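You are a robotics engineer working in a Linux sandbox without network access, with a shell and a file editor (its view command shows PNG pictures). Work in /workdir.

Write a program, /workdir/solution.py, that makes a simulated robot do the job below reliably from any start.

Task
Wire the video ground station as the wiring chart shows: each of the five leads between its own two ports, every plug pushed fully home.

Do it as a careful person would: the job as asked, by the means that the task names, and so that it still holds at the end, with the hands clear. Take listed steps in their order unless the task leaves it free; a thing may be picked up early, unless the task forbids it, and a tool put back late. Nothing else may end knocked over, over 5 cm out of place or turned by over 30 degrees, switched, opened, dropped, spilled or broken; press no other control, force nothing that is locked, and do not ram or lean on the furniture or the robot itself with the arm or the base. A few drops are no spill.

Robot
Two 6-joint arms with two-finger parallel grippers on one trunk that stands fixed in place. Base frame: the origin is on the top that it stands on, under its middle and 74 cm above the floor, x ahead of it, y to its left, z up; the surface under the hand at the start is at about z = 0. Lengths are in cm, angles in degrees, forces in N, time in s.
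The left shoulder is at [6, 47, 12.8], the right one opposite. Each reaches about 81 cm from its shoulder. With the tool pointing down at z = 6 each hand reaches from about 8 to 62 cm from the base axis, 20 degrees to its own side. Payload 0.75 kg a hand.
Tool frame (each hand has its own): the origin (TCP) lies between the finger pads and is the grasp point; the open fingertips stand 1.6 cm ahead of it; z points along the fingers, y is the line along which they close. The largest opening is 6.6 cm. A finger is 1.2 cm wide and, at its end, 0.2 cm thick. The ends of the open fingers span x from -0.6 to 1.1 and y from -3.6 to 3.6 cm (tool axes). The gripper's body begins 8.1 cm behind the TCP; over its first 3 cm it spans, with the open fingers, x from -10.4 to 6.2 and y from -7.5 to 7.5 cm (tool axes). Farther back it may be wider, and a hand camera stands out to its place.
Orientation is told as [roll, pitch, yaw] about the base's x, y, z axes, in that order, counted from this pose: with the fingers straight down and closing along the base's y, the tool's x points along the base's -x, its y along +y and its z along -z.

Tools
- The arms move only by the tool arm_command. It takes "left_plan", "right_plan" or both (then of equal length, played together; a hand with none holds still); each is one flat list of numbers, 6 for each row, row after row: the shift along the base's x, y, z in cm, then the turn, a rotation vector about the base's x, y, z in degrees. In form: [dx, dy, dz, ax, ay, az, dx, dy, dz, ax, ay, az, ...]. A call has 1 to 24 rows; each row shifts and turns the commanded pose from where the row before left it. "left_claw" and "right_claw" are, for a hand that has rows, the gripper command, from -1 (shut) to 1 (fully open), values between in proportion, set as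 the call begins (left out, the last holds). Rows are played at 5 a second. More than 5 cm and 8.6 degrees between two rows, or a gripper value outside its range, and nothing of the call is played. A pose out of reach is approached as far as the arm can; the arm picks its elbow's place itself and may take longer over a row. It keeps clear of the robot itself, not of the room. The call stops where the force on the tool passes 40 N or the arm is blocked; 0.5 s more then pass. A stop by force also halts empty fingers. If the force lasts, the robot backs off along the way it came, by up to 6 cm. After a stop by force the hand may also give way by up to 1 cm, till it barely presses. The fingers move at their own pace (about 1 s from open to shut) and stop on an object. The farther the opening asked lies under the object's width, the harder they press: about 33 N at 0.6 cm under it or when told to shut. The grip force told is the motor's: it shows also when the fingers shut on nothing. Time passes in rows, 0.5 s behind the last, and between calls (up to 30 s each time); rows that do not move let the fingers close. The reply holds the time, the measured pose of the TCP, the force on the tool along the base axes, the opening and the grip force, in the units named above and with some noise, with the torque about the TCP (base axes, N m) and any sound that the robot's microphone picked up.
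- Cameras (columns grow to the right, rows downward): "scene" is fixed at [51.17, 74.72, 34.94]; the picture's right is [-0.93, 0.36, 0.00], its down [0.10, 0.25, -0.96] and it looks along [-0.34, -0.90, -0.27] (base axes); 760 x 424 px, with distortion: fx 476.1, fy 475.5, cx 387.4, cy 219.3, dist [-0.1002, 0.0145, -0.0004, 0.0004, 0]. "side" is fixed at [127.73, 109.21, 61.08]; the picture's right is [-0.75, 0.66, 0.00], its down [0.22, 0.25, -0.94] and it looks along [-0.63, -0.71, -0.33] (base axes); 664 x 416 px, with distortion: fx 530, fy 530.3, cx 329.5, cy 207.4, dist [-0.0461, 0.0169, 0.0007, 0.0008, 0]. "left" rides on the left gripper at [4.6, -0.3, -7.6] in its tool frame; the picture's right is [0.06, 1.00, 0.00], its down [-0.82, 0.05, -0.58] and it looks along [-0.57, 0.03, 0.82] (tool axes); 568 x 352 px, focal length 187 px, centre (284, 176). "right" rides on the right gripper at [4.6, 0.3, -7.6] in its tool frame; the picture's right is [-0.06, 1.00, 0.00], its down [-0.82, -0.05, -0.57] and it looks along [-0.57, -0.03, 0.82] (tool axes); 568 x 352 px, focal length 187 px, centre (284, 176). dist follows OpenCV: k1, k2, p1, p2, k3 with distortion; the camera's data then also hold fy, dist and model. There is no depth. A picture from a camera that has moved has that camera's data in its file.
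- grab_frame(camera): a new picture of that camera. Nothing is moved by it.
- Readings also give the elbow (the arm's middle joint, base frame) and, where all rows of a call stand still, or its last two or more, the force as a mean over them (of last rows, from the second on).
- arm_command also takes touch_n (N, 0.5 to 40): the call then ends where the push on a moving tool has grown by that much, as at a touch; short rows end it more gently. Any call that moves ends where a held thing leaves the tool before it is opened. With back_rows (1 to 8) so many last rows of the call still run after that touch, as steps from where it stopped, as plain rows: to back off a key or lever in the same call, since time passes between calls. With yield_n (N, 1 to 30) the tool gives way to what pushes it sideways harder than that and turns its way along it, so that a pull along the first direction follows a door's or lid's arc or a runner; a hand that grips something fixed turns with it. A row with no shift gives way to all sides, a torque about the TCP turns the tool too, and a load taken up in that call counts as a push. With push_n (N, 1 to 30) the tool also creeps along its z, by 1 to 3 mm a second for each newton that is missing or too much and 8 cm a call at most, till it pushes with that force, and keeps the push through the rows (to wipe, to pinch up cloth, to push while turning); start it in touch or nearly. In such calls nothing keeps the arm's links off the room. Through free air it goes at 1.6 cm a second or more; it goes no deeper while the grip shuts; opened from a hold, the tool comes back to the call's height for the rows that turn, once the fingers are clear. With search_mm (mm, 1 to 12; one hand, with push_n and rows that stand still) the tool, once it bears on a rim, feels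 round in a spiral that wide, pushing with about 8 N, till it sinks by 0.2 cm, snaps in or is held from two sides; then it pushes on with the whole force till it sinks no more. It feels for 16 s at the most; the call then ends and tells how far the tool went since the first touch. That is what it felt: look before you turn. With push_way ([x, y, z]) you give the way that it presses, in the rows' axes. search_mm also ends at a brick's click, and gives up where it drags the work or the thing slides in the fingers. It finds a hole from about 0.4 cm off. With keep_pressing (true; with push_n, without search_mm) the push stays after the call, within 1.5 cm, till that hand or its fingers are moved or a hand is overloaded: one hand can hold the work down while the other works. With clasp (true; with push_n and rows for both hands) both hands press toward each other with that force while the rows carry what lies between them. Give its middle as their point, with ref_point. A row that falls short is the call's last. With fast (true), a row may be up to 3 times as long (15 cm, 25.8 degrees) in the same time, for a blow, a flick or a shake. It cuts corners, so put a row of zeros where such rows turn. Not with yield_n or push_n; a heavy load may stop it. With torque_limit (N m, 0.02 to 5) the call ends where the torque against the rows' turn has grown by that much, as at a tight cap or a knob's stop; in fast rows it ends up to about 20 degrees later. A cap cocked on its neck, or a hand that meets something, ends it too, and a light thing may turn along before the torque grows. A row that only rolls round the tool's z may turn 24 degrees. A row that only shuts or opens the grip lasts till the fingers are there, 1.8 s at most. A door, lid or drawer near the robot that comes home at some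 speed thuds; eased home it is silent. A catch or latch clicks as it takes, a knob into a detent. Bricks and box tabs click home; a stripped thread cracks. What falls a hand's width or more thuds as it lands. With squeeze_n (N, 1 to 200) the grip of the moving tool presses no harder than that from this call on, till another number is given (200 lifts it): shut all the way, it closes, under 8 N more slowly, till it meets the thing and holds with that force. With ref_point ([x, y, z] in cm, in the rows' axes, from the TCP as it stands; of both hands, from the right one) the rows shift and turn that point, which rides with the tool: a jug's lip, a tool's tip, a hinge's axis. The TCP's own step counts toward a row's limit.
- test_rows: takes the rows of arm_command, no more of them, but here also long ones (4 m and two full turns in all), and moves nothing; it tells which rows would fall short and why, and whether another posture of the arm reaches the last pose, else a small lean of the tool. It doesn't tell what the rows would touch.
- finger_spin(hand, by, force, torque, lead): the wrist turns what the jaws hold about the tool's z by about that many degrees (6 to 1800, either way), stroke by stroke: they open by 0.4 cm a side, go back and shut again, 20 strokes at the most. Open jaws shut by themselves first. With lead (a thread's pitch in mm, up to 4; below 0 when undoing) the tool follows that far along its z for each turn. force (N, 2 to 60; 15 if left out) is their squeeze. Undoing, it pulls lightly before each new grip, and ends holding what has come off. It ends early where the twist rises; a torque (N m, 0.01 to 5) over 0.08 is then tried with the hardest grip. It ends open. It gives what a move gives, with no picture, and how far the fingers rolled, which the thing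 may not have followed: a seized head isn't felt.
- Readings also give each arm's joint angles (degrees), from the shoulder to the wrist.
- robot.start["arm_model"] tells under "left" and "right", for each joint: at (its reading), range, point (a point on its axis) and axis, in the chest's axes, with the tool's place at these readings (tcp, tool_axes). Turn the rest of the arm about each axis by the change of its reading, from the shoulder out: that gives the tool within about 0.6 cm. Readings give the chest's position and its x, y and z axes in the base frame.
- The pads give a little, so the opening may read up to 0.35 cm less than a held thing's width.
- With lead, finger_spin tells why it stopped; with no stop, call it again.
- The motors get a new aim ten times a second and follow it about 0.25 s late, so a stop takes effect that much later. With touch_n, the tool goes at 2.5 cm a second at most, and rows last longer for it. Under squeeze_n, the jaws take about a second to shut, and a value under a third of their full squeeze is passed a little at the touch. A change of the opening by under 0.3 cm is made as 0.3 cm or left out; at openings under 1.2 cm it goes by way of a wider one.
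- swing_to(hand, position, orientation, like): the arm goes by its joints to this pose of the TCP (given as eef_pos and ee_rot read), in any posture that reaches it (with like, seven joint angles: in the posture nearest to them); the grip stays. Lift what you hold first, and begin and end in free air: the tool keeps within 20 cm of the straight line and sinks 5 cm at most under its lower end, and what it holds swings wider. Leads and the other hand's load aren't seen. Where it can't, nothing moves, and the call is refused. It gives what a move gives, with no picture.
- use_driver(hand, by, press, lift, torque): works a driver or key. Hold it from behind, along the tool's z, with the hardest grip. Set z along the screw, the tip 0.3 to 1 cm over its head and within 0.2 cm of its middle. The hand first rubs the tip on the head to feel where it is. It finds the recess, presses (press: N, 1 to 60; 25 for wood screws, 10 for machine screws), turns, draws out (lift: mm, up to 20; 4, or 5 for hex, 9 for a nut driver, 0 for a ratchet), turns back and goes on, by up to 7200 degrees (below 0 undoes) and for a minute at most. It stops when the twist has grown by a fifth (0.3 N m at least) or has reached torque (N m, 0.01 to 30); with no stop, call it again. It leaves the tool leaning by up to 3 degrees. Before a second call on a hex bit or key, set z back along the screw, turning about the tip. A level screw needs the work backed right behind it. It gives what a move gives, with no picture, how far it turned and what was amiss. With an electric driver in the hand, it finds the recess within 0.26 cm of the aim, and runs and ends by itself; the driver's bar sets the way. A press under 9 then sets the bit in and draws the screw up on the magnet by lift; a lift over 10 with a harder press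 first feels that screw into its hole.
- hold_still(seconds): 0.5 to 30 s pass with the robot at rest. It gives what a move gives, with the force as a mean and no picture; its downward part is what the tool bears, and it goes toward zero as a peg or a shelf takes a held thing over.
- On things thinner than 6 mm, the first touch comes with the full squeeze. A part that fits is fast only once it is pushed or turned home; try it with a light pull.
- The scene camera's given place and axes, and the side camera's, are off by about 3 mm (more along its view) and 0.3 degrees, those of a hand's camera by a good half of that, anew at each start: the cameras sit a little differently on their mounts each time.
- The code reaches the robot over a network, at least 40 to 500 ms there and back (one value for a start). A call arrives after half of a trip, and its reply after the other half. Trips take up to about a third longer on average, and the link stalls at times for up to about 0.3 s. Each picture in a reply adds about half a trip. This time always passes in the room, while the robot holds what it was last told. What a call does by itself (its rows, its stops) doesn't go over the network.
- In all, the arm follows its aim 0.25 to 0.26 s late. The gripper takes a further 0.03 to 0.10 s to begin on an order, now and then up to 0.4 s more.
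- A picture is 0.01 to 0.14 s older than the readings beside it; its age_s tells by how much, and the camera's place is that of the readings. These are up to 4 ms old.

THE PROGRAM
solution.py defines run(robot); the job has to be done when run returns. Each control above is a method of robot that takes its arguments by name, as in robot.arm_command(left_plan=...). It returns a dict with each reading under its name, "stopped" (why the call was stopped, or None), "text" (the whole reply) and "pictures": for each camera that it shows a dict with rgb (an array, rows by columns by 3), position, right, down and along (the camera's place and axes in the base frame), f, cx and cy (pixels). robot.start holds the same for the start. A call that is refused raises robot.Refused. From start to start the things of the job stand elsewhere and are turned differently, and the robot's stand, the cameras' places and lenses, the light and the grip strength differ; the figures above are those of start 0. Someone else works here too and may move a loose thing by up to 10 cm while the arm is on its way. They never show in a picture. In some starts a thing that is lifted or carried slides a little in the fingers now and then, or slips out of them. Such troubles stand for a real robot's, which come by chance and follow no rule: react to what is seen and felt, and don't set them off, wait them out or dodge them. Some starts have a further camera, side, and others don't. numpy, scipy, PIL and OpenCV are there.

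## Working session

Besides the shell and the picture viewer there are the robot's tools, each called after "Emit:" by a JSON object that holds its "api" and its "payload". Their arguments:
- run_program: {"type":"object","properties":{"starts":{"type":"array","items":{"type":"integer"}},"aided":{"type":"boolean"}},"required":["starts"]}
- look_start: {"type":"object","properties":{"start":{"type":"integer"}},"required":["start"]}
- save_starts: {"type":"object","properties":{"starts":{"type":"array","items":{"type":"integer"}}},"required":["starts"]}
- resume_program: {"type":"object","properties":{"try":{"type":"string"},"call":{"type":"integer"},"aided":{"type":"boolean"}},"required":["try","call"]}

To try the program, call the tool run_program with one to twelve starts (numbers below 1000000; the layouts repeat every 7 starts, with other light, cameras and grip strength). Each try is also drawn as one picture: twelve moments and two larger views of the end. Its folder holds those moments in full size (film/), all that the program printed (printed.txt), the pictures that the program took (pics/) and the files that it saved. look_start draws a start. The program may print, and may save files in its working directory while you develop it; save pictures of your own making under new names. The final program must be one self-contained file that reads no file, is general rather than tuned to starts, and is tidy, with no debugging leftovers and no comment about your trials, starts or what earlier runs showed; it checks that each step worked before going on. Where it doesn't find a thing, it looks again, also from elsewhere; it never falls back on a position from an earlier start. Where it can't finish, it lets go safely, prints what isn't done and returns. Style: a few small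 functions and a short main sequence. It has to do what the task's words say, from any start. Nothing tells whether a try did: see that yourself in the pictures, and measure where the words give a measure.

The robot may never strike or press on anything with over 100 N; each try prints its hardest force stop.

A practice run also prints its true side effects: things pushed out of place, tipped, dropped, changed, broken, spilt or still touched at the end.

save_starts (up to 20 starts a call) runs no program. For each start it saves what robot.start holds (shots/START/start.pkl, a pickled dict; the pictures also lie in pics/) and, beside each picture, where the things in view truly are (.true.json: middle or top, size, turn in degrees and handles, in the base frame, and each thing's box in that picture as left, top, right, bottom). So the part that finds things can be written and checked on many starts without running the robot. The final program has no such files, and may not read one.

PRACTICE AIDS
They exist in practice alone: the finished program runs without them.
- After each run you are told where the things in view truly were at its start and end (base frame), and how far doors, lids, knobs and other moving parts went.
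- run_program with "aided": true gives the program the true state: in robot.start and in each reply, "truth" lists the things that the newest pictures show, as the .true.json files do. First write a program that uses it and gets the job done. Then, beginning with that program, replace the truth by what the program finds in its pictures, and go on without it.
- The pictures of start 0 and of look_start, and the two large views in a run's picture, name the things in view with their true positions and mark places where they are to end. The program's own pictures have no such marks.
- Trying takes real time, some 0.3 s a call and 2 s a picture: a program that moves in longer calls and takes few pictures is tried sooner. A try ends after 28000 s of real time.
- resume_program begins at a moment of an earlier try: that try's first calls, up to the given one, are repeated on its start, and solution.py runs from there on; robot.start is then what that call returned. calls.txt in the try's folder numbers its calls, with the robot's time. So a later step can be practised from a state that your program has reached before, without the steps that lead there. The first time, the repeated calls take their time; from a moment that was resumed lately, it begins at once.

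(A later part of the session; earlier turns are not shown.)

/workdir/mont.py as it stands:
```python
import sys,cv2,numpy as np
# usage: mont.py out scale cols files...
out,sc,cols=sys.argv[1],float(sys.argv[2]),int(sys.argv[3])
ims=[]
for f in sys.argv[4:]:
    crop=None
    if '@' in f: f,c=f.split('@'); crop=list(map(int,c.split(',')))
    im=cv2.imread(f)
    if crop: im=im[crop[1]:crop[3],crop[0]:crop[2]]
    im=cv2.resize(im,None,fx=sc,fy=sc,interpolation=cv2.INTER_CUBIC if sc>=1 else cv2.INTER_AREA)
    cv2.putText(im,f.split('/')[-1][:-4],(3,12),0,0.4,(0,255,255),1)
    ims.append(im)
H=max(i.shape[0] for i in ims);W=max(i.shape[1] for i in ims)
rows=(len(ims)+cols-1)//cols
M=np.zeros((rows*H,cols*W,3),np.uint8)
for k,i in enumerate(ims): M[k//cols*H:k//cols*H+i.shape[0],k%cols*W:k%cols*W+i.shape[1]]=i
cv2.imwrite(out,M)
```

Emit:
{"api": "run_program", "payload": {"starts": [302,303,304,305,306,307,309,310,311,312,313,314], "aided": true}}

```text
start 302: the program ran to its end; ended at 1134 s after 890 calls; force stops 0; side effects: none; picture: runs/028_start302/film.png
truly, at the start (base frame, cm): blue lead middle [32.2, -22.7, 0.4]; blue plug middle [22.5, -29.2, 0.6], turned 109.0 degrees; blue plug middle [21.7, -22.9, 0.6], turned 111.0 degrees; red lead middle [29.5, -14.7, 0.3]; red plug middle [19.9, -18.1, 0.7], turned 90.0 degrees; red plug middle [17.7, -12.7, 0.6], turned 94.0 degrees; white lead middle [30.7, -2.3, 0.2]; white plug middle [20.8, -7.3, 0.5], turned 100.0 degrees; white plug middle [19.7, -1.2, 0.5], turned 100.0 degrees; yellow lead middle [30.4, 13.5, 0.3]; yellow plug middle [20.5, 8.5, 0.6], turned 106.0 degrees; yellow plug middle [18.8, 14.4, 0.6], turned 106.0 degrees; green lead middle [36.6, 22.4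, 0.2]; green plug middle [26.6, 17.4, 0.6], turned 100.0 degrees; green plug middle [25.5, 23.5, 0.6], turned 100.0 degrees
truly, at the end (base frame, cm): blue lead middle [23.0, -16.4, 1.9]; blue plug middle [14.0, -23.9, 3.6], turned 90.0 degrees; blue plug middle [14.0, -12.1, 3.6], turned 90.0 degrees; red lead middle [23.0, -7.4, 1.9]; red plug middle [13.9, -18.9, 3.6], turned 91.0 degrees; red plug middle [13.9, 1.2, 3.6], turned 89.0 degrees; white lead middle [24.3, -1.1, 1.7]; white plug middle [14.0, -7.7, 3.6], turned 90.0 degrees; white plug middle [14.0, 5.3, 3.6], turned 88.0 degrees; yellow lead middle [20.8, 4.8, 3.4]; yellow plug middle [13.7, 14.5, 3.6], turned 89.0 degrees; yellow plug middle [13.7, -3.6, 3.6], turned 90.0 degrees; green lead middle [24.3, 16.3, 1.8]; green plug middle [13.9, 9.6, 3.6], turned 89.0 degrees; green plug middle [13.9, 22.9, 3.6], turned 90.0 degrees
#160 shuffled
#390 blue lead, recorder OUT: the plug needs another hold
#466 blue lead, monitor VIDEO: the plug needs another hold
#532 yellow lead, receiver VIDEO: the plug is not where it was seen
#554 yellow lead, receiver VIDEO: the plug is not where it was seen
#576 yellow lead, receiver VIDEO: the plug is not where it was seen
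#600 yellow lead, receiver VIDEO: the plug is not where it was seen
#622 yellow lead, receiver VIDEO: the plug is not where it was seen
#725 yellow lead, recorder IN: the plug has shifted in the fingers
#890 All five leads are wired.

start 303: the program ran to its end; ended at 913 s after 758 calls; force stops 0; side effects: none; picture: runs/028_start303/film.png
truly, at the start (base frame, cm): blue lead middle [34.3, -25.0, 0.4]; blue plug middle [26.4, -31.1, 0.6], turned 107.0 degrees; blue plug middle [22.1, -25.6, 0.6], turned 99.0 degrees; red lead middle [33.8, -21.8, 0.3]; red plug middle [22.9, -19.3, 0.6], turned 61.0 degrees; red plug middle [26.0, -13.9, 0.6], turned 60.0 degrees; white lead middle [31.6, 1.0, 0.2]; white plug middle [21.7, -4.1, 0.5], turned 101.0 degrees; white plug middle [20.5, 2.0, 0.5], turned 101.0 degrees; yellow lead middle [29.2, 14.7, 0.3]; yellow plug middle [19.1, 9.7, 0.6], turned 100.0 degrees; yellow plug middle [18.0, 15.8, 0.6], turned 100.0 degrees; green lead middle [30.0, 33.0, 0.3]; green plug middle [22.1, 25.2, 0.6], turned 118.0 degrees; green plug middle [19.1, 30.7, 0.6], turned 118.0 degrees
truly, at the end (base frame, cm): blue lead middle [24.3, -17.5, 1.8]; blue plug middle [14.0, -23.9, 3.6], turned 90.0 degrees; blue plug middle [14.0, -12.1, 3.6], turned 90.0 degrees; red lead middle [23.7, -9.2, 2.0]; red plug middle [13.9, -18.9, 3.6], turned 90.0 degrees; red plug middle [13.9, 1.2, 3.6], turned 89.0 degrees; white lead middle [22.8, 0.6, 1.9]; white plug middle [14.0, -7.7, 3.5], turned 90.0 degrees; white plug middle [14.0, 5.4, 3.6], turned 90.0 degrees; yellow lead middle [23.9, 5.5, 1.9]; yellow plug middle [13.7, -3.6, 3.6], turned 90.0 degrees; yellow plug middle [13.7, 14.5, 3.6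], turned 90.0 degrees; green lead middle [24.3, 16.2, 1.9]; green plug middle [14.0, 9.5, 3.6], turned 88.0 degrees; green plug middle [14.0, 22.9, 3.7], turned 90.0 degrees
#159 shuffled
#341 red lead, hub 12 V: the plug slipped out
#427 blue lead, recorder OUT: the plug needs another hold
#512 blue lead, monitor VIDEO: the plug needs another hold
#758 All five leads are wired.

start 304: the program ran to its end; ended at 911 s after 750 calls; force stops 1, the hardest at 45 N; side effects: none; picture: runs/028_start304/film.png
truly, at the start (base frame, cm): blue lead middle [27.0, -32.2, 0.3]; blue plug middle [16.2, -34.5, 0.6], turned 86.0 degrees; blue plug middle [16.6, -28.3, 0.6], turned 86.0 degrees; red lead middle [28.6, -11.8, 0.3]; red plug middle [19.6, -17.4, 0.6], turned 114.0 degrees; red plug middle [17.1, -11.8, 0.6], turned 114.0 degrees; white lead middle [33.9, -3.2, 0.2]; white plug middle [23.4, -7.1, 0.5], turned 94.0 degrees; white plug middle [23.0, -0.9, 0.5], turned 94.0 degrees; yellow lead middle [31.4, 8.1, 0.3]; yellow plug middle [20.1, 7.7, 0.6], turned 76.0 degrees; yellow plug middle [21.6, 13.8, 0.6], turned 76.0 degrees; green lead middle [31.3, 25.8, 0.3]; green plug middle [22.8, 18.6, 0.6], turned 114.0 degrees; green plug middle [20.3, 24.3, 0.6], turned 114.0 degrees
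truly, at the end (base frame, cm): blue lead middle [24.4, -17.9, 1.9]; blue plug middle [14.0, -23.9, 3.7], turned 90.0 degrees; blue plug middle [13.9, -12.1, 3.6], turned 90.0 degrees; red lead middle [23.6, -9.5, 1.9]; red plug middle [13.9, -18.9, 3.6], turned 90.0 degrees; red plug middle [13.9, 1.2, 3.6], turned 89.0 degrees; white lead middle [24.3, -1.7, 1.7]; white plug middle [14.0, -7.7, 3.6], turned 90.0 degrees; white plug middle [13.9, 5.4, 3.6], turned 90.0 degrees; yellow lead middle [20.6, 6.4, 5.5]; yellow plug middle [13.7, -3.6, 3.6], turned 91.0 degrees; yellow plug middle [13.9, 14.5, 3.6], turned 89.0 degrees; green lead middle [24.3, 16.6, 1.7]; green plug middle [13.9, 9.6, 3.6], turned 91.0 degrees; green plug middle [13.9, 22.9, 3.5], turned 90.0 degrees
#149 shuffled
#318 red lead, hub 12 V: the fingers did not close on the plug alone
#687 white lead, hub 5 V: the plug has shifted in the fingers
#750 All five leads are wired.

start 305: the program ran to its end; ended at 1107 s after 700 calls; force stops 1, the hardest at 40 N; side effects: none; picture: runs/028_start305/film.png
truly, at the start (base frame, cm): blue lead middle [28.8, -26.5, 0.3]; blue plug middle [17.7, -27.3, 0.6], turned 78.0 degrees; blue plug middle [19.0, -21.3, 0.6], turned 78.0 degrees; red lead middle [35.3, -11.0, 0.3]; red plug middle [26.9, -18.3, 0.6], turned 114.0 degrees; red plug middle [24.3, -12.6, 0.6], turned 114.0 degrees; white lead middle [31.7, 2.5, 0.2]; white plug middle [24.1, -5.6, 0.5], turned 121.0 degrees; white plug middle [21.0, -0.3, 0.5], turned 121.0 degrees; yellow lead middle [34.2, 14.0, 0.3]; yellow plug middle [25.2, 7.0, 0.6], turned 112.0 degrees; yellow plug middle [22.9, 12.7, 0.6], turned 112.0 degrees; green lead middle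 [27.9, 26.7, 0.3]; green plug middle [16.9, 25.3, 0.6], turned 81.0 degrees; green plug middle [17.8, 31.4, 0.6], turned 81.0 degrees
truly, at the end (base frame, cm): blue lead middle [24.4, -17.9, 1.8]; blue plug middle [14.0, -23.9, 3.6], turned 90.0 degrees; blue plug middle [14.0, -12.1, 3.6], turned 90.0 degrees; red lead middle [23.7, -9.0, 1.8]; red plug middle [13.9, -18.9, 3.6], turned 90.0 degrees; red plug middle [13.9, 1.2, 3.6], turned 90.0 degrees; white lead middle [24.2, -0.4, 1.5]; white plug middle [14.0, -7.7, 3.6], turned 91.0 degrees; white plug middle [14.0, 5.4, 3.5], turned 90.0 degrees; yellow lead middle [23.9, 5.4, 1.9]; yellow plug middle [13.7, -3.6, 3.6], turned 90.0 degrees; yellow plug middle [13.7, 14.5, 3.6], turned 90.0 degrees; green lead middle [24.3, 16.1, 1.8]; green plug middle [13.9, 9.6, 3.6], turned 90.0 degrees; green plug middle [13.9, 22.9, 3.6], turned 90.0 degrees
#158 shuffled
#641 green lead, receiver 9 V: the plug has shifted in the fingers
#700 All five leads are wired.

start 306: the program ran to its end; ended at 1096 s after 783 calls; force stops 0; side effects: none; picture: runs/028_start306/film.png
truly, at the start (base frame, cm): blue lead middle [36.5, -25.1, 0.2]; blue plug middle [25.8, -28.2, 0.6], turned 90.0 degrees; blue plug middle [25.8, -22.0, 0.6], turned 90.0 degrees; red lead middle [34.7, -11.9, 0.4]; red plug middle [25.0, -17.6, 0.6], turned 108.0 degrees; red plug middle [23.7, -12.0, 0.7], turned 104.0 degrees; white lead middle [27.9, -4.7, 0.2]; white plug middle [17.0, -2.7, 0.5], turned 63.0 degrees; white plug middle [19.6, 2.9, 0.5], turned 63.0 degrees; yellow lead middle [34.3, 13.8, 0.3]; yellow plug middle [23.8, 9.4, 0.6], turned 96.0 degrees; yellow plug middle [23.1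, 15.6, 0.6], turned 96.0 degrees; green lead middle [29.4, 29.6, 0.3]; green plug middle [19.0, 25.6, 0.6], turned 95.0 degrees; green plug middle [18.5, 31.8, 0.6], turned 95.0 degrees
truly, at the end (base frame, cm): blue lead middle [24.4, -18.0, 1.8]; blue plug middle [14.0, -23.9, 3.6], turned 90.0 degrees; blue plug middle [14.0, -12.1, 3.6], turned 90.0 degrees; red lead middle [23.4, -9.5, 1.8]; red plug middle [13.9, -18.9, 3.6], turned 90.0 degrees; red plug middle [13.9, 1.2, 3.5], turned 91.0 degrees; white lead middle [21.1, -4.9, 4.1]; white plug middle [14.0, -7.7, 3.6], turned 90.0 degrees; white plug middle [14.2, 5.0, 3.8], turned 78.0 degrees; yellow lead middle [23.9, 5.3, 1.7]; yellow plug middle [13.7, -3.6, 3.6], turned 90.0 degrees; yellow plug middle [13.7, 14.5, 3.6], turned 90.0 degrees; green lead middle [24.3, 16.1, 1.8]; green plug middle [13.9, 9.6, 3.6], turned 90.0 degrees; green plug middle [13.9, 22.9, 3.6], turned 90.0 degrees
#163 shuffled
#418 blue lead, monitor VIDEO: the plug needs another hold
#549 yellow lead, receiver VIDEO: the plug needs another hold
#701 white lead, hub 5 V: the plug is not where it was seen
#719 white lead, hub 5 V: the plug is not where it was seen
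#737 white lead, hub 5 V: the plug is not where it was seen
#755 white lead, hub 5 V: the plug is not where it was seen
#783 All five leads are wired.

start 307: the program ran to its end; ended at 1028 s after 788 calls; force stops 0; side effects: none; picture: runs/028_start307/film.png
truly, at the start (base frame, cm): blue lead middle [30.1, -25.7, 0.3]; blue plug middle [19.8, -29.7, 0.6], turned 96.0 degrees; blue plug middle [19.1, -23.5, 0.6], turned 93.0 degrees; red lead middle [28.1, -16.5, 0.3]; red plug middle [17.2, -19.2, 0.6], turned 87.0 degrees; red plug middle [17.7, -13.1, 0.6], turned 87.0 degrees; white lead middle [28.0, 0.0, 0.3]; white plug middle [16.9, -3.1, 0.5], turned 91.0 degrees; white plug middle [17.8, 3.2, 0.5], turned 91.0 degrees; yellow lead middle [31.3, 8.8, 0.4]; yellow plug middle [20.1, 10.2, 0.6], turned 66.0 degrees; yellow plug middle [22.3, 15.9, 0.6], turned 67.0 degrees; green lead middle [33.2, 22.6, 0.3]; green plug middle [22.2, 21.3, 0.6], turned 80.0 degrees; green plug middle [23.2, 27.4, 0.6], turned 80.0 degrees
truly, at the end (base frame, cm): blue lead middle [24.4, -18.2, 1.9]; blue plug middle [14.0, -23.9, 3.6], turned 90.0 degrees; blue plug middle [14.0, -12.1, 3.7], turned 90.0 degrees; red lead middle [23.7, -8.9, 1.8]; red plug middle [13.9, -18.9, 3.6], turned 90.0 degrees; red plug middle [13.9, 1.2, 3.6], turned 90.0 degrees; white lead middle [24.2, -1.2, 1.6]; white plug middle [14.0, -7.7, 3.6], turned 90.0 degrees; white plug middle [14.0, 5.4, 3.6], turned 90.0 degrees; yellow lead middle [23.9, 5.4, 1.8]; yellow plug middle [13.7, -3.6, 3.6], turned 90.0 degrees; yellow plug middle [13.7, 14.5, 3.6], turned 90.0 degrees; green lead middle [24.3, 16.3, 1.8]; green plug middle [13.9, 9.6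, 3.6], turned 90.0 degrees; green plug middle [13.9, 22.9, 3.6], turned 91.0 degrees
#157 shuffled
#263 white lead, hub 5 V: the plug needs another hold
#299 white lead, hub 5 V: the plug needs another hold
#526 blue lead, recorder OUT: the plug is not where it was seen
#788 All five leads are wired.

start 309: the program ran to its end; ended at 1029 s after 714 calls; force stops 0; side effects: none; picture: runs/028_start309/film.png
truly, at the start (base frame, cm): blue lead middle [32.2, -22.7, 0.4]; blue plug middle [22.5, -29.2, 0.6], turned 109.0 degrees; blue plug middle [21.7, -22.9, 0.6], turned 111.0 degrees; red lead middle [29.5, -14.7, 0.3]; red plug middle [19.9, -18.1, 0.7], turned 90.0 degrees; red plug middle [17.7, -12.7, 0.6], turned 94.0 degrees; white lead middle [30.7, -2.3, 0.2]; white plug middle [20.8, -7.3, 0.5], turned 100.0 degrees; white plug middle [19.7, -1.2, 0.5], turned 100.0 degrees; yellow lead middle [30.4, 13.5, 0.3]; yellow plug middle [20.5, 8.5, 0.6], turned 106.0 degrees; yellow plug middle [18.8, 14.4, 0.6], turned 106.0 degrees; green lead middle [36.6, 22.4, 0.2]; green plug middle [26.6, 17.4, 0.6], turned 100.0 degrees; green plug middle [25.5, 23.5, 0.6], turned 100.0 degrees
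truly, at the end (base frame, cm): blue lead middle [23.6, -15.3, 2.4]; blue plug middle [14.0, -23.9, 3.6], turned 90.0 degrees; blue plug middle [14.0, -12.1, 3.6], turned 90.0 degrees; red lead middle [22.3, -8.3, 1.8]; red plug middle [14.0, -18.8, 3.5], turned 92.0 degrees; red plug middle [13.9, 1.2, 3.6], turned 90.0 degrees; white lead middle [24.3, -1.1, 1.7]; white plug middle [14.0, -7.7, 3.6], turned 90.0 degrees; white plug middle [14.0, 5.4, 3.6], turned 90.0 degrees; yellow lead middle [23.9, 4.9, 1.8]; yellow plug middle [13.7, -3.6, 3.6], turned 90.0 degrees; yellow plug middle [13.7, 14.5, 3.6], turned 90.0 degrees; green lead middle [24.3, 16.0, 1.7]; green plug middle [14.0, 9.6, 3.5], turned 90.0 degrees; green plug middle [13.9, 22.9, 3.6], turned 89.0 degrees
#162 shuffled
#387 blue lead, recorder OUT: the plug needs another hold
#475 blue lead, monitor VIDEO: the plug needs another hold
#714 All five leads are wired.

start 310: the program ran to its end; ended at 1097 s after 730 calls; force stops 0; side effects: none; picture: runs/028_start310/film.png
truly, at the start (base frame, cm): blue lead middle [34.3, -25.0, 0.4]; blue plug middle [26.4, -31.1, 0.6], turned 107.0 degrees; blue plug middle [22.1, -25.6, 0.6], turned 99.0 degrees; red lead middle [33.8, -21.8, 0.3]; red plug middle [22.9, -19.3, 0.6], turned 61.0 degrees; red plug middle [26.0, -13.9, 0.6], turned 60.0 degrees; white lead middle [31.6, 1.0, 0.2]; white plug middle [21.7, -4.1, 0.5], turned 101.0 degrees; white plug middle [20.5, 2.0, 0.5], turned 101.0 degrees; yellow lead middle [29.2, 14.7, 0.3]; yellow plug middle [19.1, 9.7, 0.6], turned 100.0 degrees; yellow plug middle [18.0, 15.8, 0.6], turned 100.0 degrees; green lead middle [30.0, 33.0, 0.3]; green plug middle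 [22.1, 25.2, 0.6], turned 118.0 degrees; green plug middle [19.1, 30.7, 0.6], turned 118.0 degrees
truly, at the end (base frame, cm): blue lead middle [24.4, -17.9, 1.9]; blue plug middle [14.0, -23.9, 3.6], turned 90.0 degrees; blue plug middle [14.0, -12.1, 3.6], turned 90.0 degrees; red lead middle [23.7, -8.9, 1.9]; red plug middle [13.9, -18.9, 3.6], turned 90.0 degrees; red plug middle [13.9, 1.2, 3.6], turned 90.0 degrees; white lead middle [24.3, -1.0, 1.6]; white plug middle [14.0, -7.7, 3.5], turned 90.0 degrees; white plug middle [14.0, 5.4, 3.5], turned 90.0 degrees; yellow lead middle [23.9, 5.3, 1.9]; yellow plug middle [13.7, -3.6, 3.6], turned 90.0 degrees; yellow plug middle [13.7, 14.5, 3.6], turned 90.0 degrees; green lead middle [24.3, 16.2, 1.7]; green plug middle [13.9, 9.6, 3.6], turned 90.0 degrees; green plug middle [13.9, 22.9, 3.5], turned 91.0 degrees
#161 shuffled
#276 white lead, hub 5 V: the plug has shifted in the fingers
#486 blue lead, monitor VIDEO: the plug needs another hold
#730 All five leads are wired.

start 311: the program ran to its end; ended at 1163 s after 857 calls; force stops 0; side effects: none; picture: runs/028_start311/film.png
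truly, at the start (base frame, cm): blue lead middle [27.0, -32.2, 0.3]; blue plug middle [16.2, -34.5, 0.6], turned 86.0 degrees; blue plug middle [16.6, -28.3, 0.6], turned 86.0 degrees; red lead middle [28.6, -11.8, 0.3]; red plug middle [19.6, -17.4, 0.6], turned 114.0 degrees; red plug middle [17.1, -11.8, 0.6], turned 114.0 degrees; white lead middle [33.9, -3.2, 0.2]; white plug middle [23.4, -7.1, 0.5], turned 94.0 degrees; white plug middle [23.0, -0.9, 0.5], turned 94.0 degrees; yellow lead middle [31.4, 8.1, 0.3]; yellow plug middle [20.1, 7.8, 0.6], turned 76.0 degrees; yellow plug middle [21.6, 13.8, 0.6], turned 76.0 degrees; green lead middle [31.3, 25.9, 0.3]; green plug middle [22.8, 18.6, 0.6], turned 114.0 degrees; green plug middle [20.2, 24.3, 0.6], turned 114.0 degrees
truly, at the end (base frame, cm): blue lead middle [24.4, -18.0, 1.8]; blue plug middle [14.0, -23.9, 3.6], turned 90.0 degrees; blue plug middle [14.0, -12.1, 3.6], turned 90.0 degrees; red lead middle [23.6, -9.5, 1.9]; red plug middle [13.9, -18.9, 3.6], turned 91.0 degrees; red plug middle [13.9, 1.2, 3.6], turned 90.0 degrees; white lead middle [24.3, -1.4, 1.6]; white plug middle [14.0, -7.7, 3.6], turned 90.0 degrees; white plug middle [14.0, 5.4, 3.6], turned 90.0 degrees; yellow lead middle [20.6, 6.7, 4.7]; yellow plug middle [13.7, -3.6, 3.6], turned 90.0 degrees; yellow plug middle [13.8, 14.5, 3.6], turned 90.0 degrees; green lead middle [24.3, 16.5, 1.8]; green plug middle [13.9, 9.6, 3.6], turned 91.0 degrees; green plug middle [13.9, 22.9, 3.6], turned 90.0 degrees
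#163 shuffled
#476 yellow lead, recorder IN: the plug has shifted in the fingers
#718 green lead, hub 9 V: the plug has shifted in the fingers
#857 All five leads are wired.

start 312: the program ran to its end; ended at 1061 s after 796 calls; force stops 0; side effects: none; picture: runs/028_start312/film.png
truly, at the start (base frame, cm): blue lead middle [28.8, -26.5, 0.3]; blue plug middle [17.7, -27.3, 0.6], turned 78.0 degrees; blue plug middle [18.9, -21.3, 0.6], turned 78.0 degrees; red lead middle [35.3, -11.0, 0.3]; red plug middle [26.9, -18.3, 0.6], turned 114.0 degrees; red plug middle [24.3, -12.6, 0.6], turned 114.0 degrees; white lead middle [31.7, 2.5, 0.2]; white plug middle [24.1, -5.6, 0.5], turned 121.0 degrees; white plug middle [21.0, -0.3, 0.5], turned 121.0 degrees; yellow lead middle [34.2, 13.9, 0.3]; yellow plug middle [25.2, 6.9, 0.6], turned 112.0 degrees; yellow plug middle [22.9, 12.7, 0.6], turned 112.0 degrees; green lead middle [27.9, 26.7, 0.3]; green plug middle [16.9, 25.3, 0.6], turned 81.0 degrees; green plug middle [17.8, 31.4, 0.6], turned 81.0 degrees
truly, at the end (base frame, cm): blue lead middle [24.4, -17.8, 1.8]; blue plug middle [13.9, -23.9, 3.6], turned 90.0 degrees; blue plug middle [14.0, -12.1, 3.6], turned 90.0 degrees; red lead middle [23.6, -8.9, 1.5]; red plug middle [13.9, -18.9, 3.6], turned 91.0 degrees; red plug middle [14.0, 1.2, 3.5], turned 89.0 degrees; white lead middle [18.2, -3.0, 2.9]; white plug middle [14.0, -7.8, 3.6], turned 86.0 degrees; white plug middle [14.0, 5.3, 3.6], turned 87.0 degrees; yellow lead middle [23.9, 5.4, 1.7]; yellow plug middle [13.7, -3.6, 3.6], turned 91.0 degrees; yellow plug middle [13.7, 14.5, 3.6], turned 90.0 degrees; green lead middle [24.3, 16.4, 1.8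]; green plug middle [13.9, 9.6, 3.6], turned 90.0 degrees; green plug middle [13.9, 22.9, 3.6], turned 90.0 degrees
#156 shuffled
#336 red lead, hub 12 V: the fingers did not close on the plug alone
#597 yellow lead, recorder IN: the plug does not go in
#796 All five leads are wired.

start 313: the program ran to its end; ended at 878 s after 655 calls; force stops 0; side effects: none; picture: runs/028_start313/film.png
truly, at the start (base frame, cm): blue lead middle [36.5, -25.1, 0.2]; blue plug middle [25.8, -28.2, 0.6], turned 90.0 degrees; blue plug middle [25.8, -22.0, 0.6], turned 90.0 degrees; red lead middle [34.7, -11.9, 0.4]; red plug middle [25.0, -17.6, 0.6], turned 108.0 degrees; red plug middle [23.7, -12.0, 0.7], turned 104.0 degrees; white lead middle [27.9, -4.7, 0.2]; white plug middle [17.0, -2.8, 0.5], turned 63.0 degrees; white plug middle [19.6, 2.9, 0.5], turned 63.0 degrees; yellow lead middle [34.3, 13.8, 0.3]; yellow plug middle [23.8, 9.4, 0.6], turned 96.0 degrees; yellow plug middle [23.1, 15.6, 0.6], turned 96.0 degrees; green lead middle [29.4, 29.6, 0.3]; green plug middle [19.0, 25.6, 0.6], turned 94.0 degrees; green plug middle [18.5, 31.8, 0.6], turned 94.0 degrees
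truly, at the end (base frame, cm): blue lead middle [24.4, -17.8, 1.8]; blue plug middle [13.9, -23.9, 3.6], turned 90.0 degrees; blue plug middle [14.0, -12.1, 3.6], turned 90.0 degrees; red lead middle [23.7, -8.9, 1.9]; red plug middle [13.9, -18.9, 3.6], turned 91.0 degrees; red plug middle [13.9, 1.2, 3.6], turned 90.0 degrees; white lead middle [24.3, -1.3, 1.7]; white plug middle [14.0, -7.7, 3.6], turned 90.0 degrees; white plug middle [14.0, 5.4, 3.6], turned 90.0 degrees; yellow lead middle [23.9, 5.4, 1.9]; yellow plug middle [13.7, -3.6, 3.6], turned 90.0 degrees; yellow plug middle [13.7, 14.5, 3.6], turned 90.0 degrees; green lead middle [24.3, 16.7, 1.8]; green plug middle [14.0, 9.6, 3.7], turned 90.0 degrees; green plug middle [13.9, 22.9, 3.6], turned 90.0 degrees
#156 shuffled
#430 blue lead, monitor VIDEO: the plug needs another hold
#655 All five leads are wired.

start 314: the program ran to its end; ended at 1241 s after 998 calls; force stops 0; side effects: none; picture: runs/028_start314/film.png
truly, at the start (base frame, cm): blue lead middle [30.1, -25.7, 0.3]; blue plug middle [19.8, -29.7, 0.6], turned 96.0 degrees; blue plug middle [19.1, -23.5, 0.6], turned 93.0 degrees; red lead middle [28.1, -16.5, 0.3]; red plug middle [17.2, -19.3, 0.6], turned 87.0 degrees; red plug middle [17.6, -13.1, 0.6], turned 87.0 degrees; white lead middle [28.0, 0.0, 0.3]; white plug middle [16.9, -3.1, 0.5], turned 91.0 degrees; white plug middle [17.8, 3.2, 0.5], turned 91.0 degrees; yellow lead middle [31.3, 8.8, 0.4]; yellow plug middle [20.1, 10.2, 0.6], turned 66.0 degrees; yellow plug middle [22.3, 15.9, 0.6], turned 67.0 degrees; green lead middle [33.3, 22.6, 0.3]; green plug middle [22.2, 21.3, 0.6], turned 80.0 degrees; green plug middle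 [23.2, 27.4, 0.6], turned 80.0 degrees
truly, at the end (base frame, cm): blue lead middle [24.4, -18.1, 1.9]; blue plug middle [14.0, -23.9, 3.6], turned 90.0 degrees; blue plug middle [14.0, -12.1, 3.6], turned 89.0 degrees; red lead middle [23.4, -9.6, 1.8]; red plug middle [13.9, -18.9, 3.6], turned 90.0 degrees; red plug middle [13.9, 1.2, 3.6], turned 90.0 degrees; white lead middle [23.2, -2.4, 2.2]; white plug middle [14.0, -7.7, 3.6], turned 90.0 degrees; white plug middle [14.0, 5.4, 3.6], turned 90.0 degrees; yellow lead middle [23.9, 5.4, 1.8]; yellow plug middle [13.7, -3.6, 3.6], turned 90.0 degrees; yellow plug middle [13.7, 14.5, 3.6], turned 90.0 degrees; green lead middle [24.3, 16.2, 1.8]; green plug middle [14.0, 9.6, 3.6], turned 89.0 degrees; green plug middle [13.9, 22.9, 3.6], turned 91.0 degrees
#147 shuffled
#413 blue lead, monitor VIDEO: the plug does not go in
#619 yellow lead, recorder IN: the plug has shifted in the fingers
#998 All five leads are wired.
```

View /workdir/runs/028_start306/film.png

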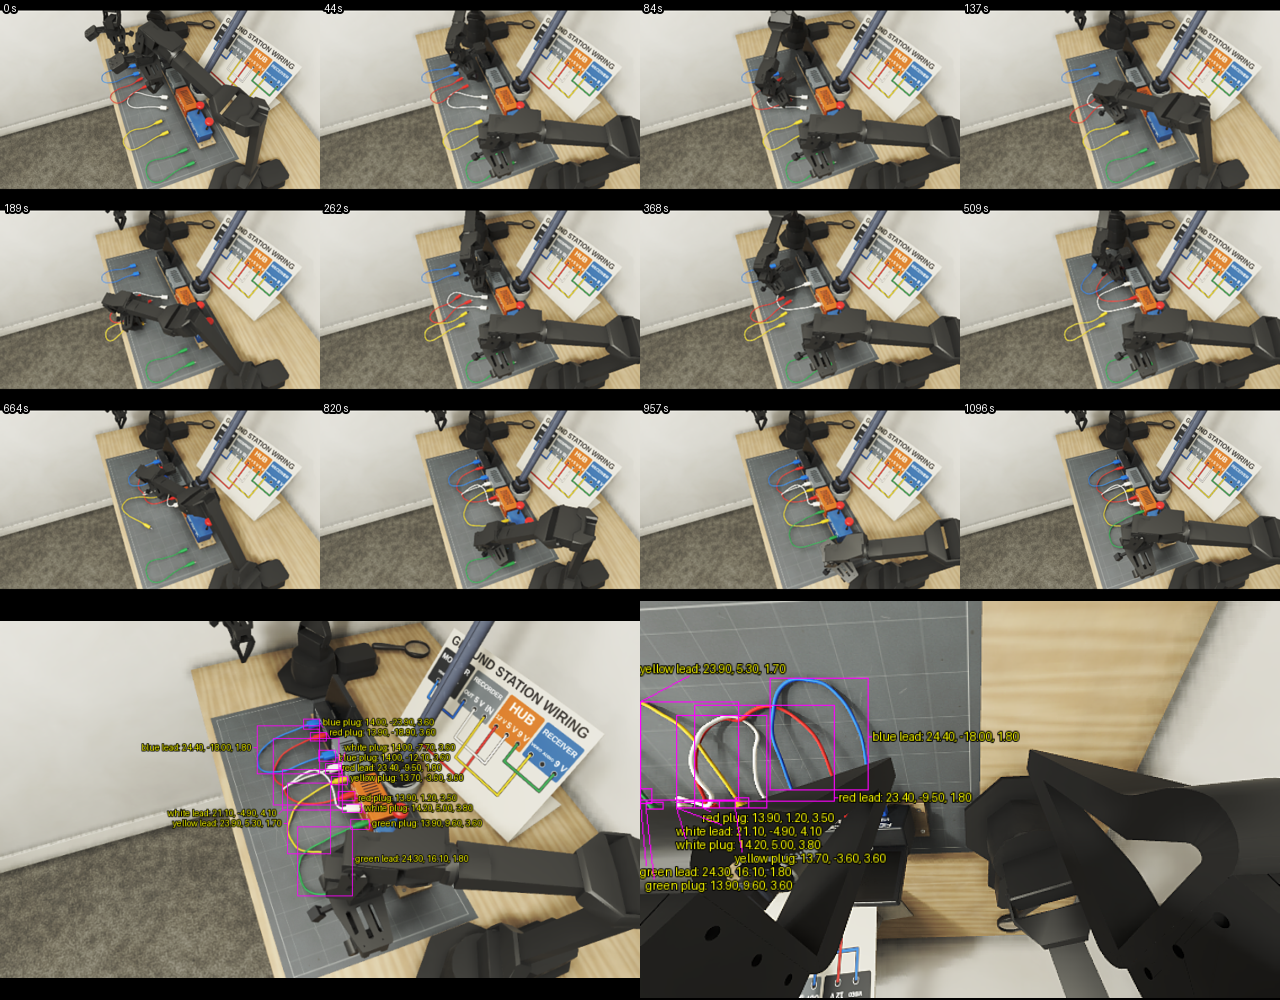

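```bash
cd /workdir; grep -E '^(SHUFFLE|JOB|PRINT|at_port|leaned|HOLD)' runs/028_start306/notes.txt | cut -c1-175; cat pic.py
```

```text
SHUFFLE red [ 24.09 -11.75   0.66] hd 194.1 pitch 0.1 [26.45 -1.13  0.66] hd 209.2 pitch -0.0
SHUFFLE red [ 25.37 -17.33   0.66] hd 198.5 pitch -0.0 [29.47 -6.55  0.66] hd 209.2 pitch -0.0
SHUFFLE yellow [24.42  9.69  0.66] hd 186.5 pitch 0.0 [30.58  2.59  0.66] hd 163.9 pitch -0.0
SHUFFLE yellow [23.73 15.86  0.66] hd 186.6 pitch 0.0 [32.31  8.55  0.66] hd 163.9 pitch -0.0
PRINT shuffled
JOB white recorder 5 V [17.41 -2.49  0.55] hd 153.2 pitch -0.1 TRUE d=[ 0.   -0.08  0.05] yaw 153.0 pitch 0
HOLD right Hold(swerve=0, tilt=30) True
leaned [0.88 0.16 0.07] [20.5 -0.4  2.2] 20.00 True None
at_port recorder 5 V 1.00 [ 0.   -0.02  0.04] [14.36 -7.45  3.64] hd 180.3 pitch -0.7 TRUE d=[-0.05 -0.02  0.04] yaw 180.0 pitch 0
JOB white hub 5 V [20.    3.13  0.55] hd 153.1 pitch -0.1 TRUE d=[-0.01 -0.06  0.05] yaw 153.0 pitch 0
HOLD left Hold(swerve=0, tilt=30) True
leaned [ 1.   -0.04 -0.07] [20.2 -2.3 -3.3] 20.00 True None
at_port hub 5 V 1.00 [0.   0.01 0.02] [14.36  5.62  3.62] hd 180.3 pitch -0.2 TRUE d=[ 0.05 -0.05  0.02] yaw 180.0 pitch 0
JOB red monitor 12 V [28.12 -5.29  0.66] hd 194.6 pitch -0.0 TRUE d=[-0.03 -0.05 -0.04] yaw 194.0 pitch 1
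HOLD right Hold(swerve=0, tilt=30) True
leaned [1.15 0.16 0.02] [16.4 -1.3 -4.5] 17.00 True None
at_port monitor 12 V 0.81 [0.05 0.   0.02] [ 14.31 -18.67   3.62] hd 180.1 pitch -0.2 TRUE d=[-0.04 -0.04  0.02] yaw 180.0 pitch 1
JOB red hub 12 V [24.56 -2.11  0.66] hd 135.5 pitch 0.0 TRUE d=[-0.09  0.03 -0.04] yaw 136.0 pitch 2
HOLD right Hold(swerve=0, tilt=30) True
leaned [1.07 0.16 0.01] [19.2  1.5  2.3] 20.00 True None
at_port hub 12 V 0.89 [ 0.03 -0.02  0.01] [14.34  1.45  3.62] hd 181.1 pitch 0.4 TRUE d=[-0.02 -0.01  0.02] yaw 181.0 pitch 1
JOB blue recorder OUT [ 25.78 -21.75   0.6 ] hd 358.6 pitch -0.1 TRUE d=[-0.52 -0.01  0.  ] yaw 180.0 pitch 0
HOLD right Hold(swerve=0, tilt=30) True
leaned [ 0.93  0.16 -0.  ] [20.   0.1 -2.2] 20.00 True None
at_port recorder OUT 0.95 [-0.   -0.03  0.04] [ 14.37 -11.84   3.64] hd 180.1 pitch -0.4 TRUE d=[-0.04 -0.01  0.04] yaw 180.0 pitch 0
JOB blue monitor VIDEO [ 25.42 -27.68   0.6 ] hd 231.2 pitch 0.1 TRUE d=[-0.11 -0.11  0.  ] yaw 231.0 pitch 0
HOLD right Hold(swerve=-30, tilt=30) False
PRINT blue lead, monitor VIDEO: the plug needs another hold
at_port monitor VIDEO 0.00 [0. 0. 0.] [ 14.36 -23.67   3.6 ] hd 180.0 pitch -0.0 TRUE d=[-7.25  0.26  3.  ] yaw 212.0 pitch 0
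at_port monitor VIDEO 0.00 [0. 0. 0.] [ 14.36 -23.67   3.6 ] hd 180.0 pitch -0.0 TRUE d=[-7.25  0.26  3.  ] yaw 212.0 pitch 0
JOB blue monitor VIDEO [ 21.56 -23.96   0.6 ] hd 211.6 pitch 0.1 TRUE d=[-0.05  0.    0.  ] yaw 212.0 pitch 0
HOLD right Hold(swerve=0, tilt=30) True
leaned [0.9  0.11 0.02] [18.5  2.4 -3.6] 17.00 True None
at_port monitor VIDEO 0.79 [ 0.   -0.01  0.04] [ 14.36 -23.66   3.64] hd 180.3 pitch -0.9 TRUE d=[-0.05 -0.02  0.04] yaw 180.0 pitch 0
JOB yellow recorder IN [29.53  3.58  0.66] hd 197.7 pitch -0.0 TRUE d=[-0.02 -0.05  0.06] yaw 197.0 pitch 0
HOLD left Hold(swerve=0, tilt=30) True
leaned [ 1.45 -0.07 -0.09] [18.8 -3.  -2. ] 20.00 True None
at_port recorder IN 0.72 [ 0.05 -0.02  0.01] [14.31 -3.35  3.61] hd 180.4 pitch -0.1 TRUE d=[-0.05 -0.02  0.01] yaw 180.0 pitch 0
JOB yellow receiver VIDEO [29.55 10.28  0.66] hd 110.4 pitch 0.0 TRUE d=[ 0.02 -0.01  0.06] yaw 110.0 pitch 0
HOLD left Hold(swerve=30, tilt=30) False
PRINT yellow lead, receiver VIDEO: the plug needs another hold
at_port receiver VIDEO 0.00 [-0.  0.  0.] [14.37 14.73  3.6 ] hd 180.0 pitch 0.0 TRUE d=[-7.89 -0.54  3.  ] yaw 136.0 pitch 0
at_port receiver VIDEO -0.00 [-0.  0.  0.] [14.37 14.73  3.6 ] hd 180.0 pitch 0.0 TRUE d=[-7.89 -0.54  3.  ] yaw 136.0 pitch 0
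JOB yellow receiver VIDEO [22.17 15.1   0.66] hd 135.6 pitch 0.0 TRUE d=[-0.03 -0.03  0.06] yaw 136.0 pitch 0
HOLD left Hold(swerve=0, tilt=30) True
leaned [ 1.42 -0.06 -0.05] [17.8 -5.8 -1. ] 17.00 True None
at_port receiver VIDEO 0.88 [ 0.03 -0.    0.01] [14.33 14.73  3.61] hd 180.2 pitch 0.1 TRUE d=[-0.03 -0.04  0.01] yaw 180.0 pitch 0
JOB green hub 9 V [19.38 25.87  0.66] hd 184.4 pitch 0.0 TRUE d=[-0.08  0.    0.06] yaw 185.0 pitch 0
HOLD left Hold(swerve=0, tilt=30) True
leaned [ 1.06 -0.04 -0.09] [19.5 -4.1 -1.3] 17.00 True None
at_port hub 9 V 0.65 [-0.    0.02 -0.01] [14.37  9.81  3.59] hd 180.0 pitch 0.4 TRUE d=[ 0.01 -0.06 -0.01] yaw 180.0 pitch 0
JOB green receiver 9 V [18.61 31.29  0.66] hd 135.0 pitch 0.0 TRUE d=[-0.05  0.02  0.06] yaw 134.0 pitch 0
HOLD left Hold(swerve=15, tilt=30) True
leaned [ 1.   -0.05 -0.01] [18.7 -6.5 -9.1] 17.00 True None
at_port receiver 9 V 0.99 [ 0.06 -0.01 -0.  ] [14.31 23.14  3.6 ] hd 180.5 pitch 0.6 TRUE d=[-0.05 -0.03 -0.  ] yaw 180.0 pitch 0
at_port receiver 9 V 0.98 [ 0.07 -0.02 -0.  ] [14.3  23.15  3.6 ] hd 180.2 pitch 0.7 TRUE d=[-0.06 -0.02 -0.  ] yaw 180.0 pitch 0
at_port receiver VIDEO 0.88 [0.02 0.   0.01] [14.34 14.73  3.61] hd 180.0 pitch 0.0 TRUE d=[-0.02 -0.04  0.01] yaw 180.0 pitch 0
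at_port hub 9 V 0.65 [-0.    0.01 -0.02] [14.37  9.82  3.58] hd 179.7 pitch 1.0 TRUE d=[ 0.01 -0.05 -0.02] yaw 180.0 pitch 0
at_port hub 5 V 0.33 [-0.07  0.18  0.01] [14.43  5.45  3.6 ] hd 178.7 pitch -0.1 TRUE d=[-0.18  0.18 -0.2 ] yaw 167.0 pitch 6
at_port hub 5 V 0.25 [-0.1   0.14  0.  ] [14.46  5.49  3.6 ] hd 179.4 pitch -0.0 TRUE d=[-0.15  0.22 -0.2 ] yaw 167.0 pitch 6
at_port hub 12 V 0.77 [-0.04 -0.03  0.01] [14.4   1.46  3.61] hd 180.7 pitch 0.1 TRUE d=[ 0.04 -0.01  0.11] yaw 181.0 pitch -1
at_port recorder IN 0.56 [ 0.01 -0.01  0.01] [14.36 -3.36  3.61] hd 180.5 pitch -0.3 TRUE d=[-0.   -0.03  0.01] yaw 180.0 pitch 0
at_port recorder 5 V 1.00 [-0.02 -0.02  0.04] [14.39 -7.45  3.64] hd 180.2 pitch -1.0 TRUE d=[-0.02 -0.02  0.03] yaw 180.0 pitch 0
at_port recorder OUT 0.96 [ 0.   -0.02  0.02] [ 14.36 -11.85   3.62] hd 180.3 pitch -0.1 TRUE d=[-0.05 -0.02  0.02] yaw 180.0 pitch 0
at_port monitor 12 V 0.81 [ 0.06 -0.01  0.01] [ 14.31 -18.66   3.61] hd 180.8 pitch 0.2 TRUE d=[-0.05 -0.03  0.01] yaw 180.0 pitch 0
at_port monitor VIDEO 0.84 [ 0.02 -0.    0.03] [ 14.34 -23.67   3.63] hd 180.3 pitch -0.9 TRUE d=[-0.07 -0.04  0.03] yaw 180.0 pitch 0
JOB white hub 5 V [15.1  37.41  0.55] hd 359.3 pitch 0.0 TRUE d=[ 0.39 32.14 -3.25] yaw 168.0 pitch 5
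PRINT white lead, hub 5 V: the plug is not where it was seen
at_port hub 5 V 0.32 [-0.1   0.16  0.01] [14.47  5.47  3.6 ] hd 179.1 pitch -0.3 TRUE d=[-0.14  0.2  -0.2 ] yaw 168.0 pitch 5
at_port hub 5 V 0.33 [-0.1   0.14  0.01] [14.46  5.49  3.61] hd 179.4 pitch -0.2 TRUE d=[-0.15  0.22 -0.19] yaw 168.0 pitch 5
JOB white hub 5 V [15.13 37.42  0.55] hd 358.9 pitch 0.0 TRUE d=[ 0.42 32.15 -3.25] yaw 168.0 pitch 5
PRINT white lead, hub 5 V: the plug is not where it was seen
at_port hub 5 V 0.33 [-0.1   0.15  0.  ] [14.46  5.48  3.6 ] hd 179.2 pitch -0.2 TRUE d=[-0.15  0.21 -0.2 ] yaw 168.0 pitch 5
at_port hub 5 V 0.33 [-0.08  0.14  0.01] [14.44  5.49  3.6 ] hd 179.9 pitch -0.2 TRUE d=[-0.17  0.22 -0.2 ] yaw 168.0 pitch 5
JOB white hub 5 V [15.05 37.42  0.55] hd 359.7 pitch 0.0 TRUE d=[ 0.34 32.15 -3.25] yaw 168.0 pitch 5
PRINT white lead, hub 5 V: the plug is not where it was seen
at_port hub 5 V 0.35 [-0.16  0.14  0.01] [14.52  5.49  3.61] hd 179.6 pitch -0.2 TRUE d=[-0.09  0.22 -0.19] yaw 168.0 pitch 5
at_port hub 5 V 0.32 [-0.19  0.12  0.01] [14.56  5.51  3.61] hd 180.3 pitch -0.6 TRUE d=[-0.05  0.24 -0.19] yaw 168.0 pitch 5
JOB white hub 5 V [15.07 37.42  0.55] hd 359.9 pitch 0.0 TRUE d=[ 0.36 32.15 -3.25] yaw 168.0 pitch 5
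PRINT white lead, hub 5 V: the plug is not where it was seen
at_port hub 5 V 0.34 [-0.1   0.16  0.01] [14.46  5.47  3.6 ] hd 178.8 pitch -0.3 TRUE d=[-0.15  0.2  -0.2 ] yaw 168.0 pitch 5
at_port hub 5 V 0.35 [-0.07  0.17  0.01] [14.43  5.45  3.61] hd 178.6 pitch 0.1 TRUE d=[-0.18  0.19 -0.19] yaw 168.0 pitch 5
at_port receiver 9 V 0.99 [ 0.05 -0.01 -0.  ] [14.32 23.14  3.6 ] hd 180.5 pitch 0.4 TRUE d=[-0.04 -0.03 -0.  ] yaw 180.0 pitch 0
at_port receiver VIDEO 0.89 [ 0.02 -0.    0.01] [14.35 14.73  3.61] hd 180.0 pitch -0.1 TRUE d=[-0.01 -0.04  0.01] yaw 180.0 pitch 0
at_port hub 9 V 0.66 [-0.04  0.   -0.01] [14.4   9.83  3.59] hd 179.6 pitch 0.6 TRUE d=[ 0.04 -0.04 -0.01] yaw 180.0 pitch 0
at_port hub 5 V 0.33 [-0.1   0.15  0.01] [14.46  5.48  3.6 ] hd 179.1 pitch -0.2 TRUE d=[-0.15  0.21 -0.2 ] yaw 168.0 pitch 5
at_port hub 5 V 0.37 [-0.08  0.14  0.01] [14.44  5.49  3.61] hd 179.3 pitch -0.2 TRUE d=[-0.17  0.22 -0.19] yaw 168.0 pitch 5
at_port hub 12 V 0.81 [-0.04 -0.03  0.01] [14.4   1.46  3.61] hd 180.5 pitch 0.1 TRUE d=[ 0.04 -0.01  0.11] yaw 181.0 pitch -1
at_port recorder IN 0.49 [ 0.01 -0.02  0.01] [14.35 -3.35  3.61] hd 180.4 pitch -0.3 TRUE d=[-0.   -0.02  0.01] yaw 180.0 pitch 0
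at_port recorder 5 V 1.00 [-0.03 -0.03  0.04] [14.39 -7.44  3.64] hd 180.1 pitch -0.7 TRUE d=[-0.02 -0.01  0.04] yaw 180.0 pitch 0
at_port recorder OUT 0.96 [ 0.   -0.02  0.02] [ 14.36 -11.86   3.62] hd 180.3 pitch -0.1 TRUE d=[-0.05 -0.02  0.02] yaw 180.0 pitch 0
at_port monitor 12 V 0.81 [ 0.05 -0.02  0.01] [ 14.32 -18.65   3.61] hd 180.6 pitch -0.1 TRUE d=[-0.04 -0.02  0.01] yaw 180.0 pitch 0
at_port monitor VIDEO 0.83 [ 0.02 -0.01  0.03] [ 14.34 -23.66   3.63] hd 180.4 pitch -1.0 TRUE d=[-0.07 -0.03  0.03] yaw 180.0 pitch 0
PRINT All five leads are wired.
import pickle,glob,sys,re
def picmap(run):
    L=pickle.load(open(run+'/log.pkl','rb'))
    fs=[f for f in sorted(glob.glob(run+'/pics/*.png'),key=lambda f:int(f.split('/')[-1].split('_')[0])) if not f.split('/')[-1].startswith('000')]
    ns=[i+1 for i,l in enumerate(L) if l[0]=='grab_frame']
    return dict(zip(ns,fs))
if __name__=='__main__':
    # pic.py run scale cols crop|- n...
    import subprocess,os
    run,sc,cols,crop=sys.argv[1:5]; m=picmap('runs/'+run)
    if os.path.exists('v/a.png'): os.remove('v/a.png')
    subprocess.run(['python','mont.py','v/a.png',sc,cols]+[m[int(n)]+('' if crop=='-' else '@'+crop) for n in sys.argv[5:]])
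```

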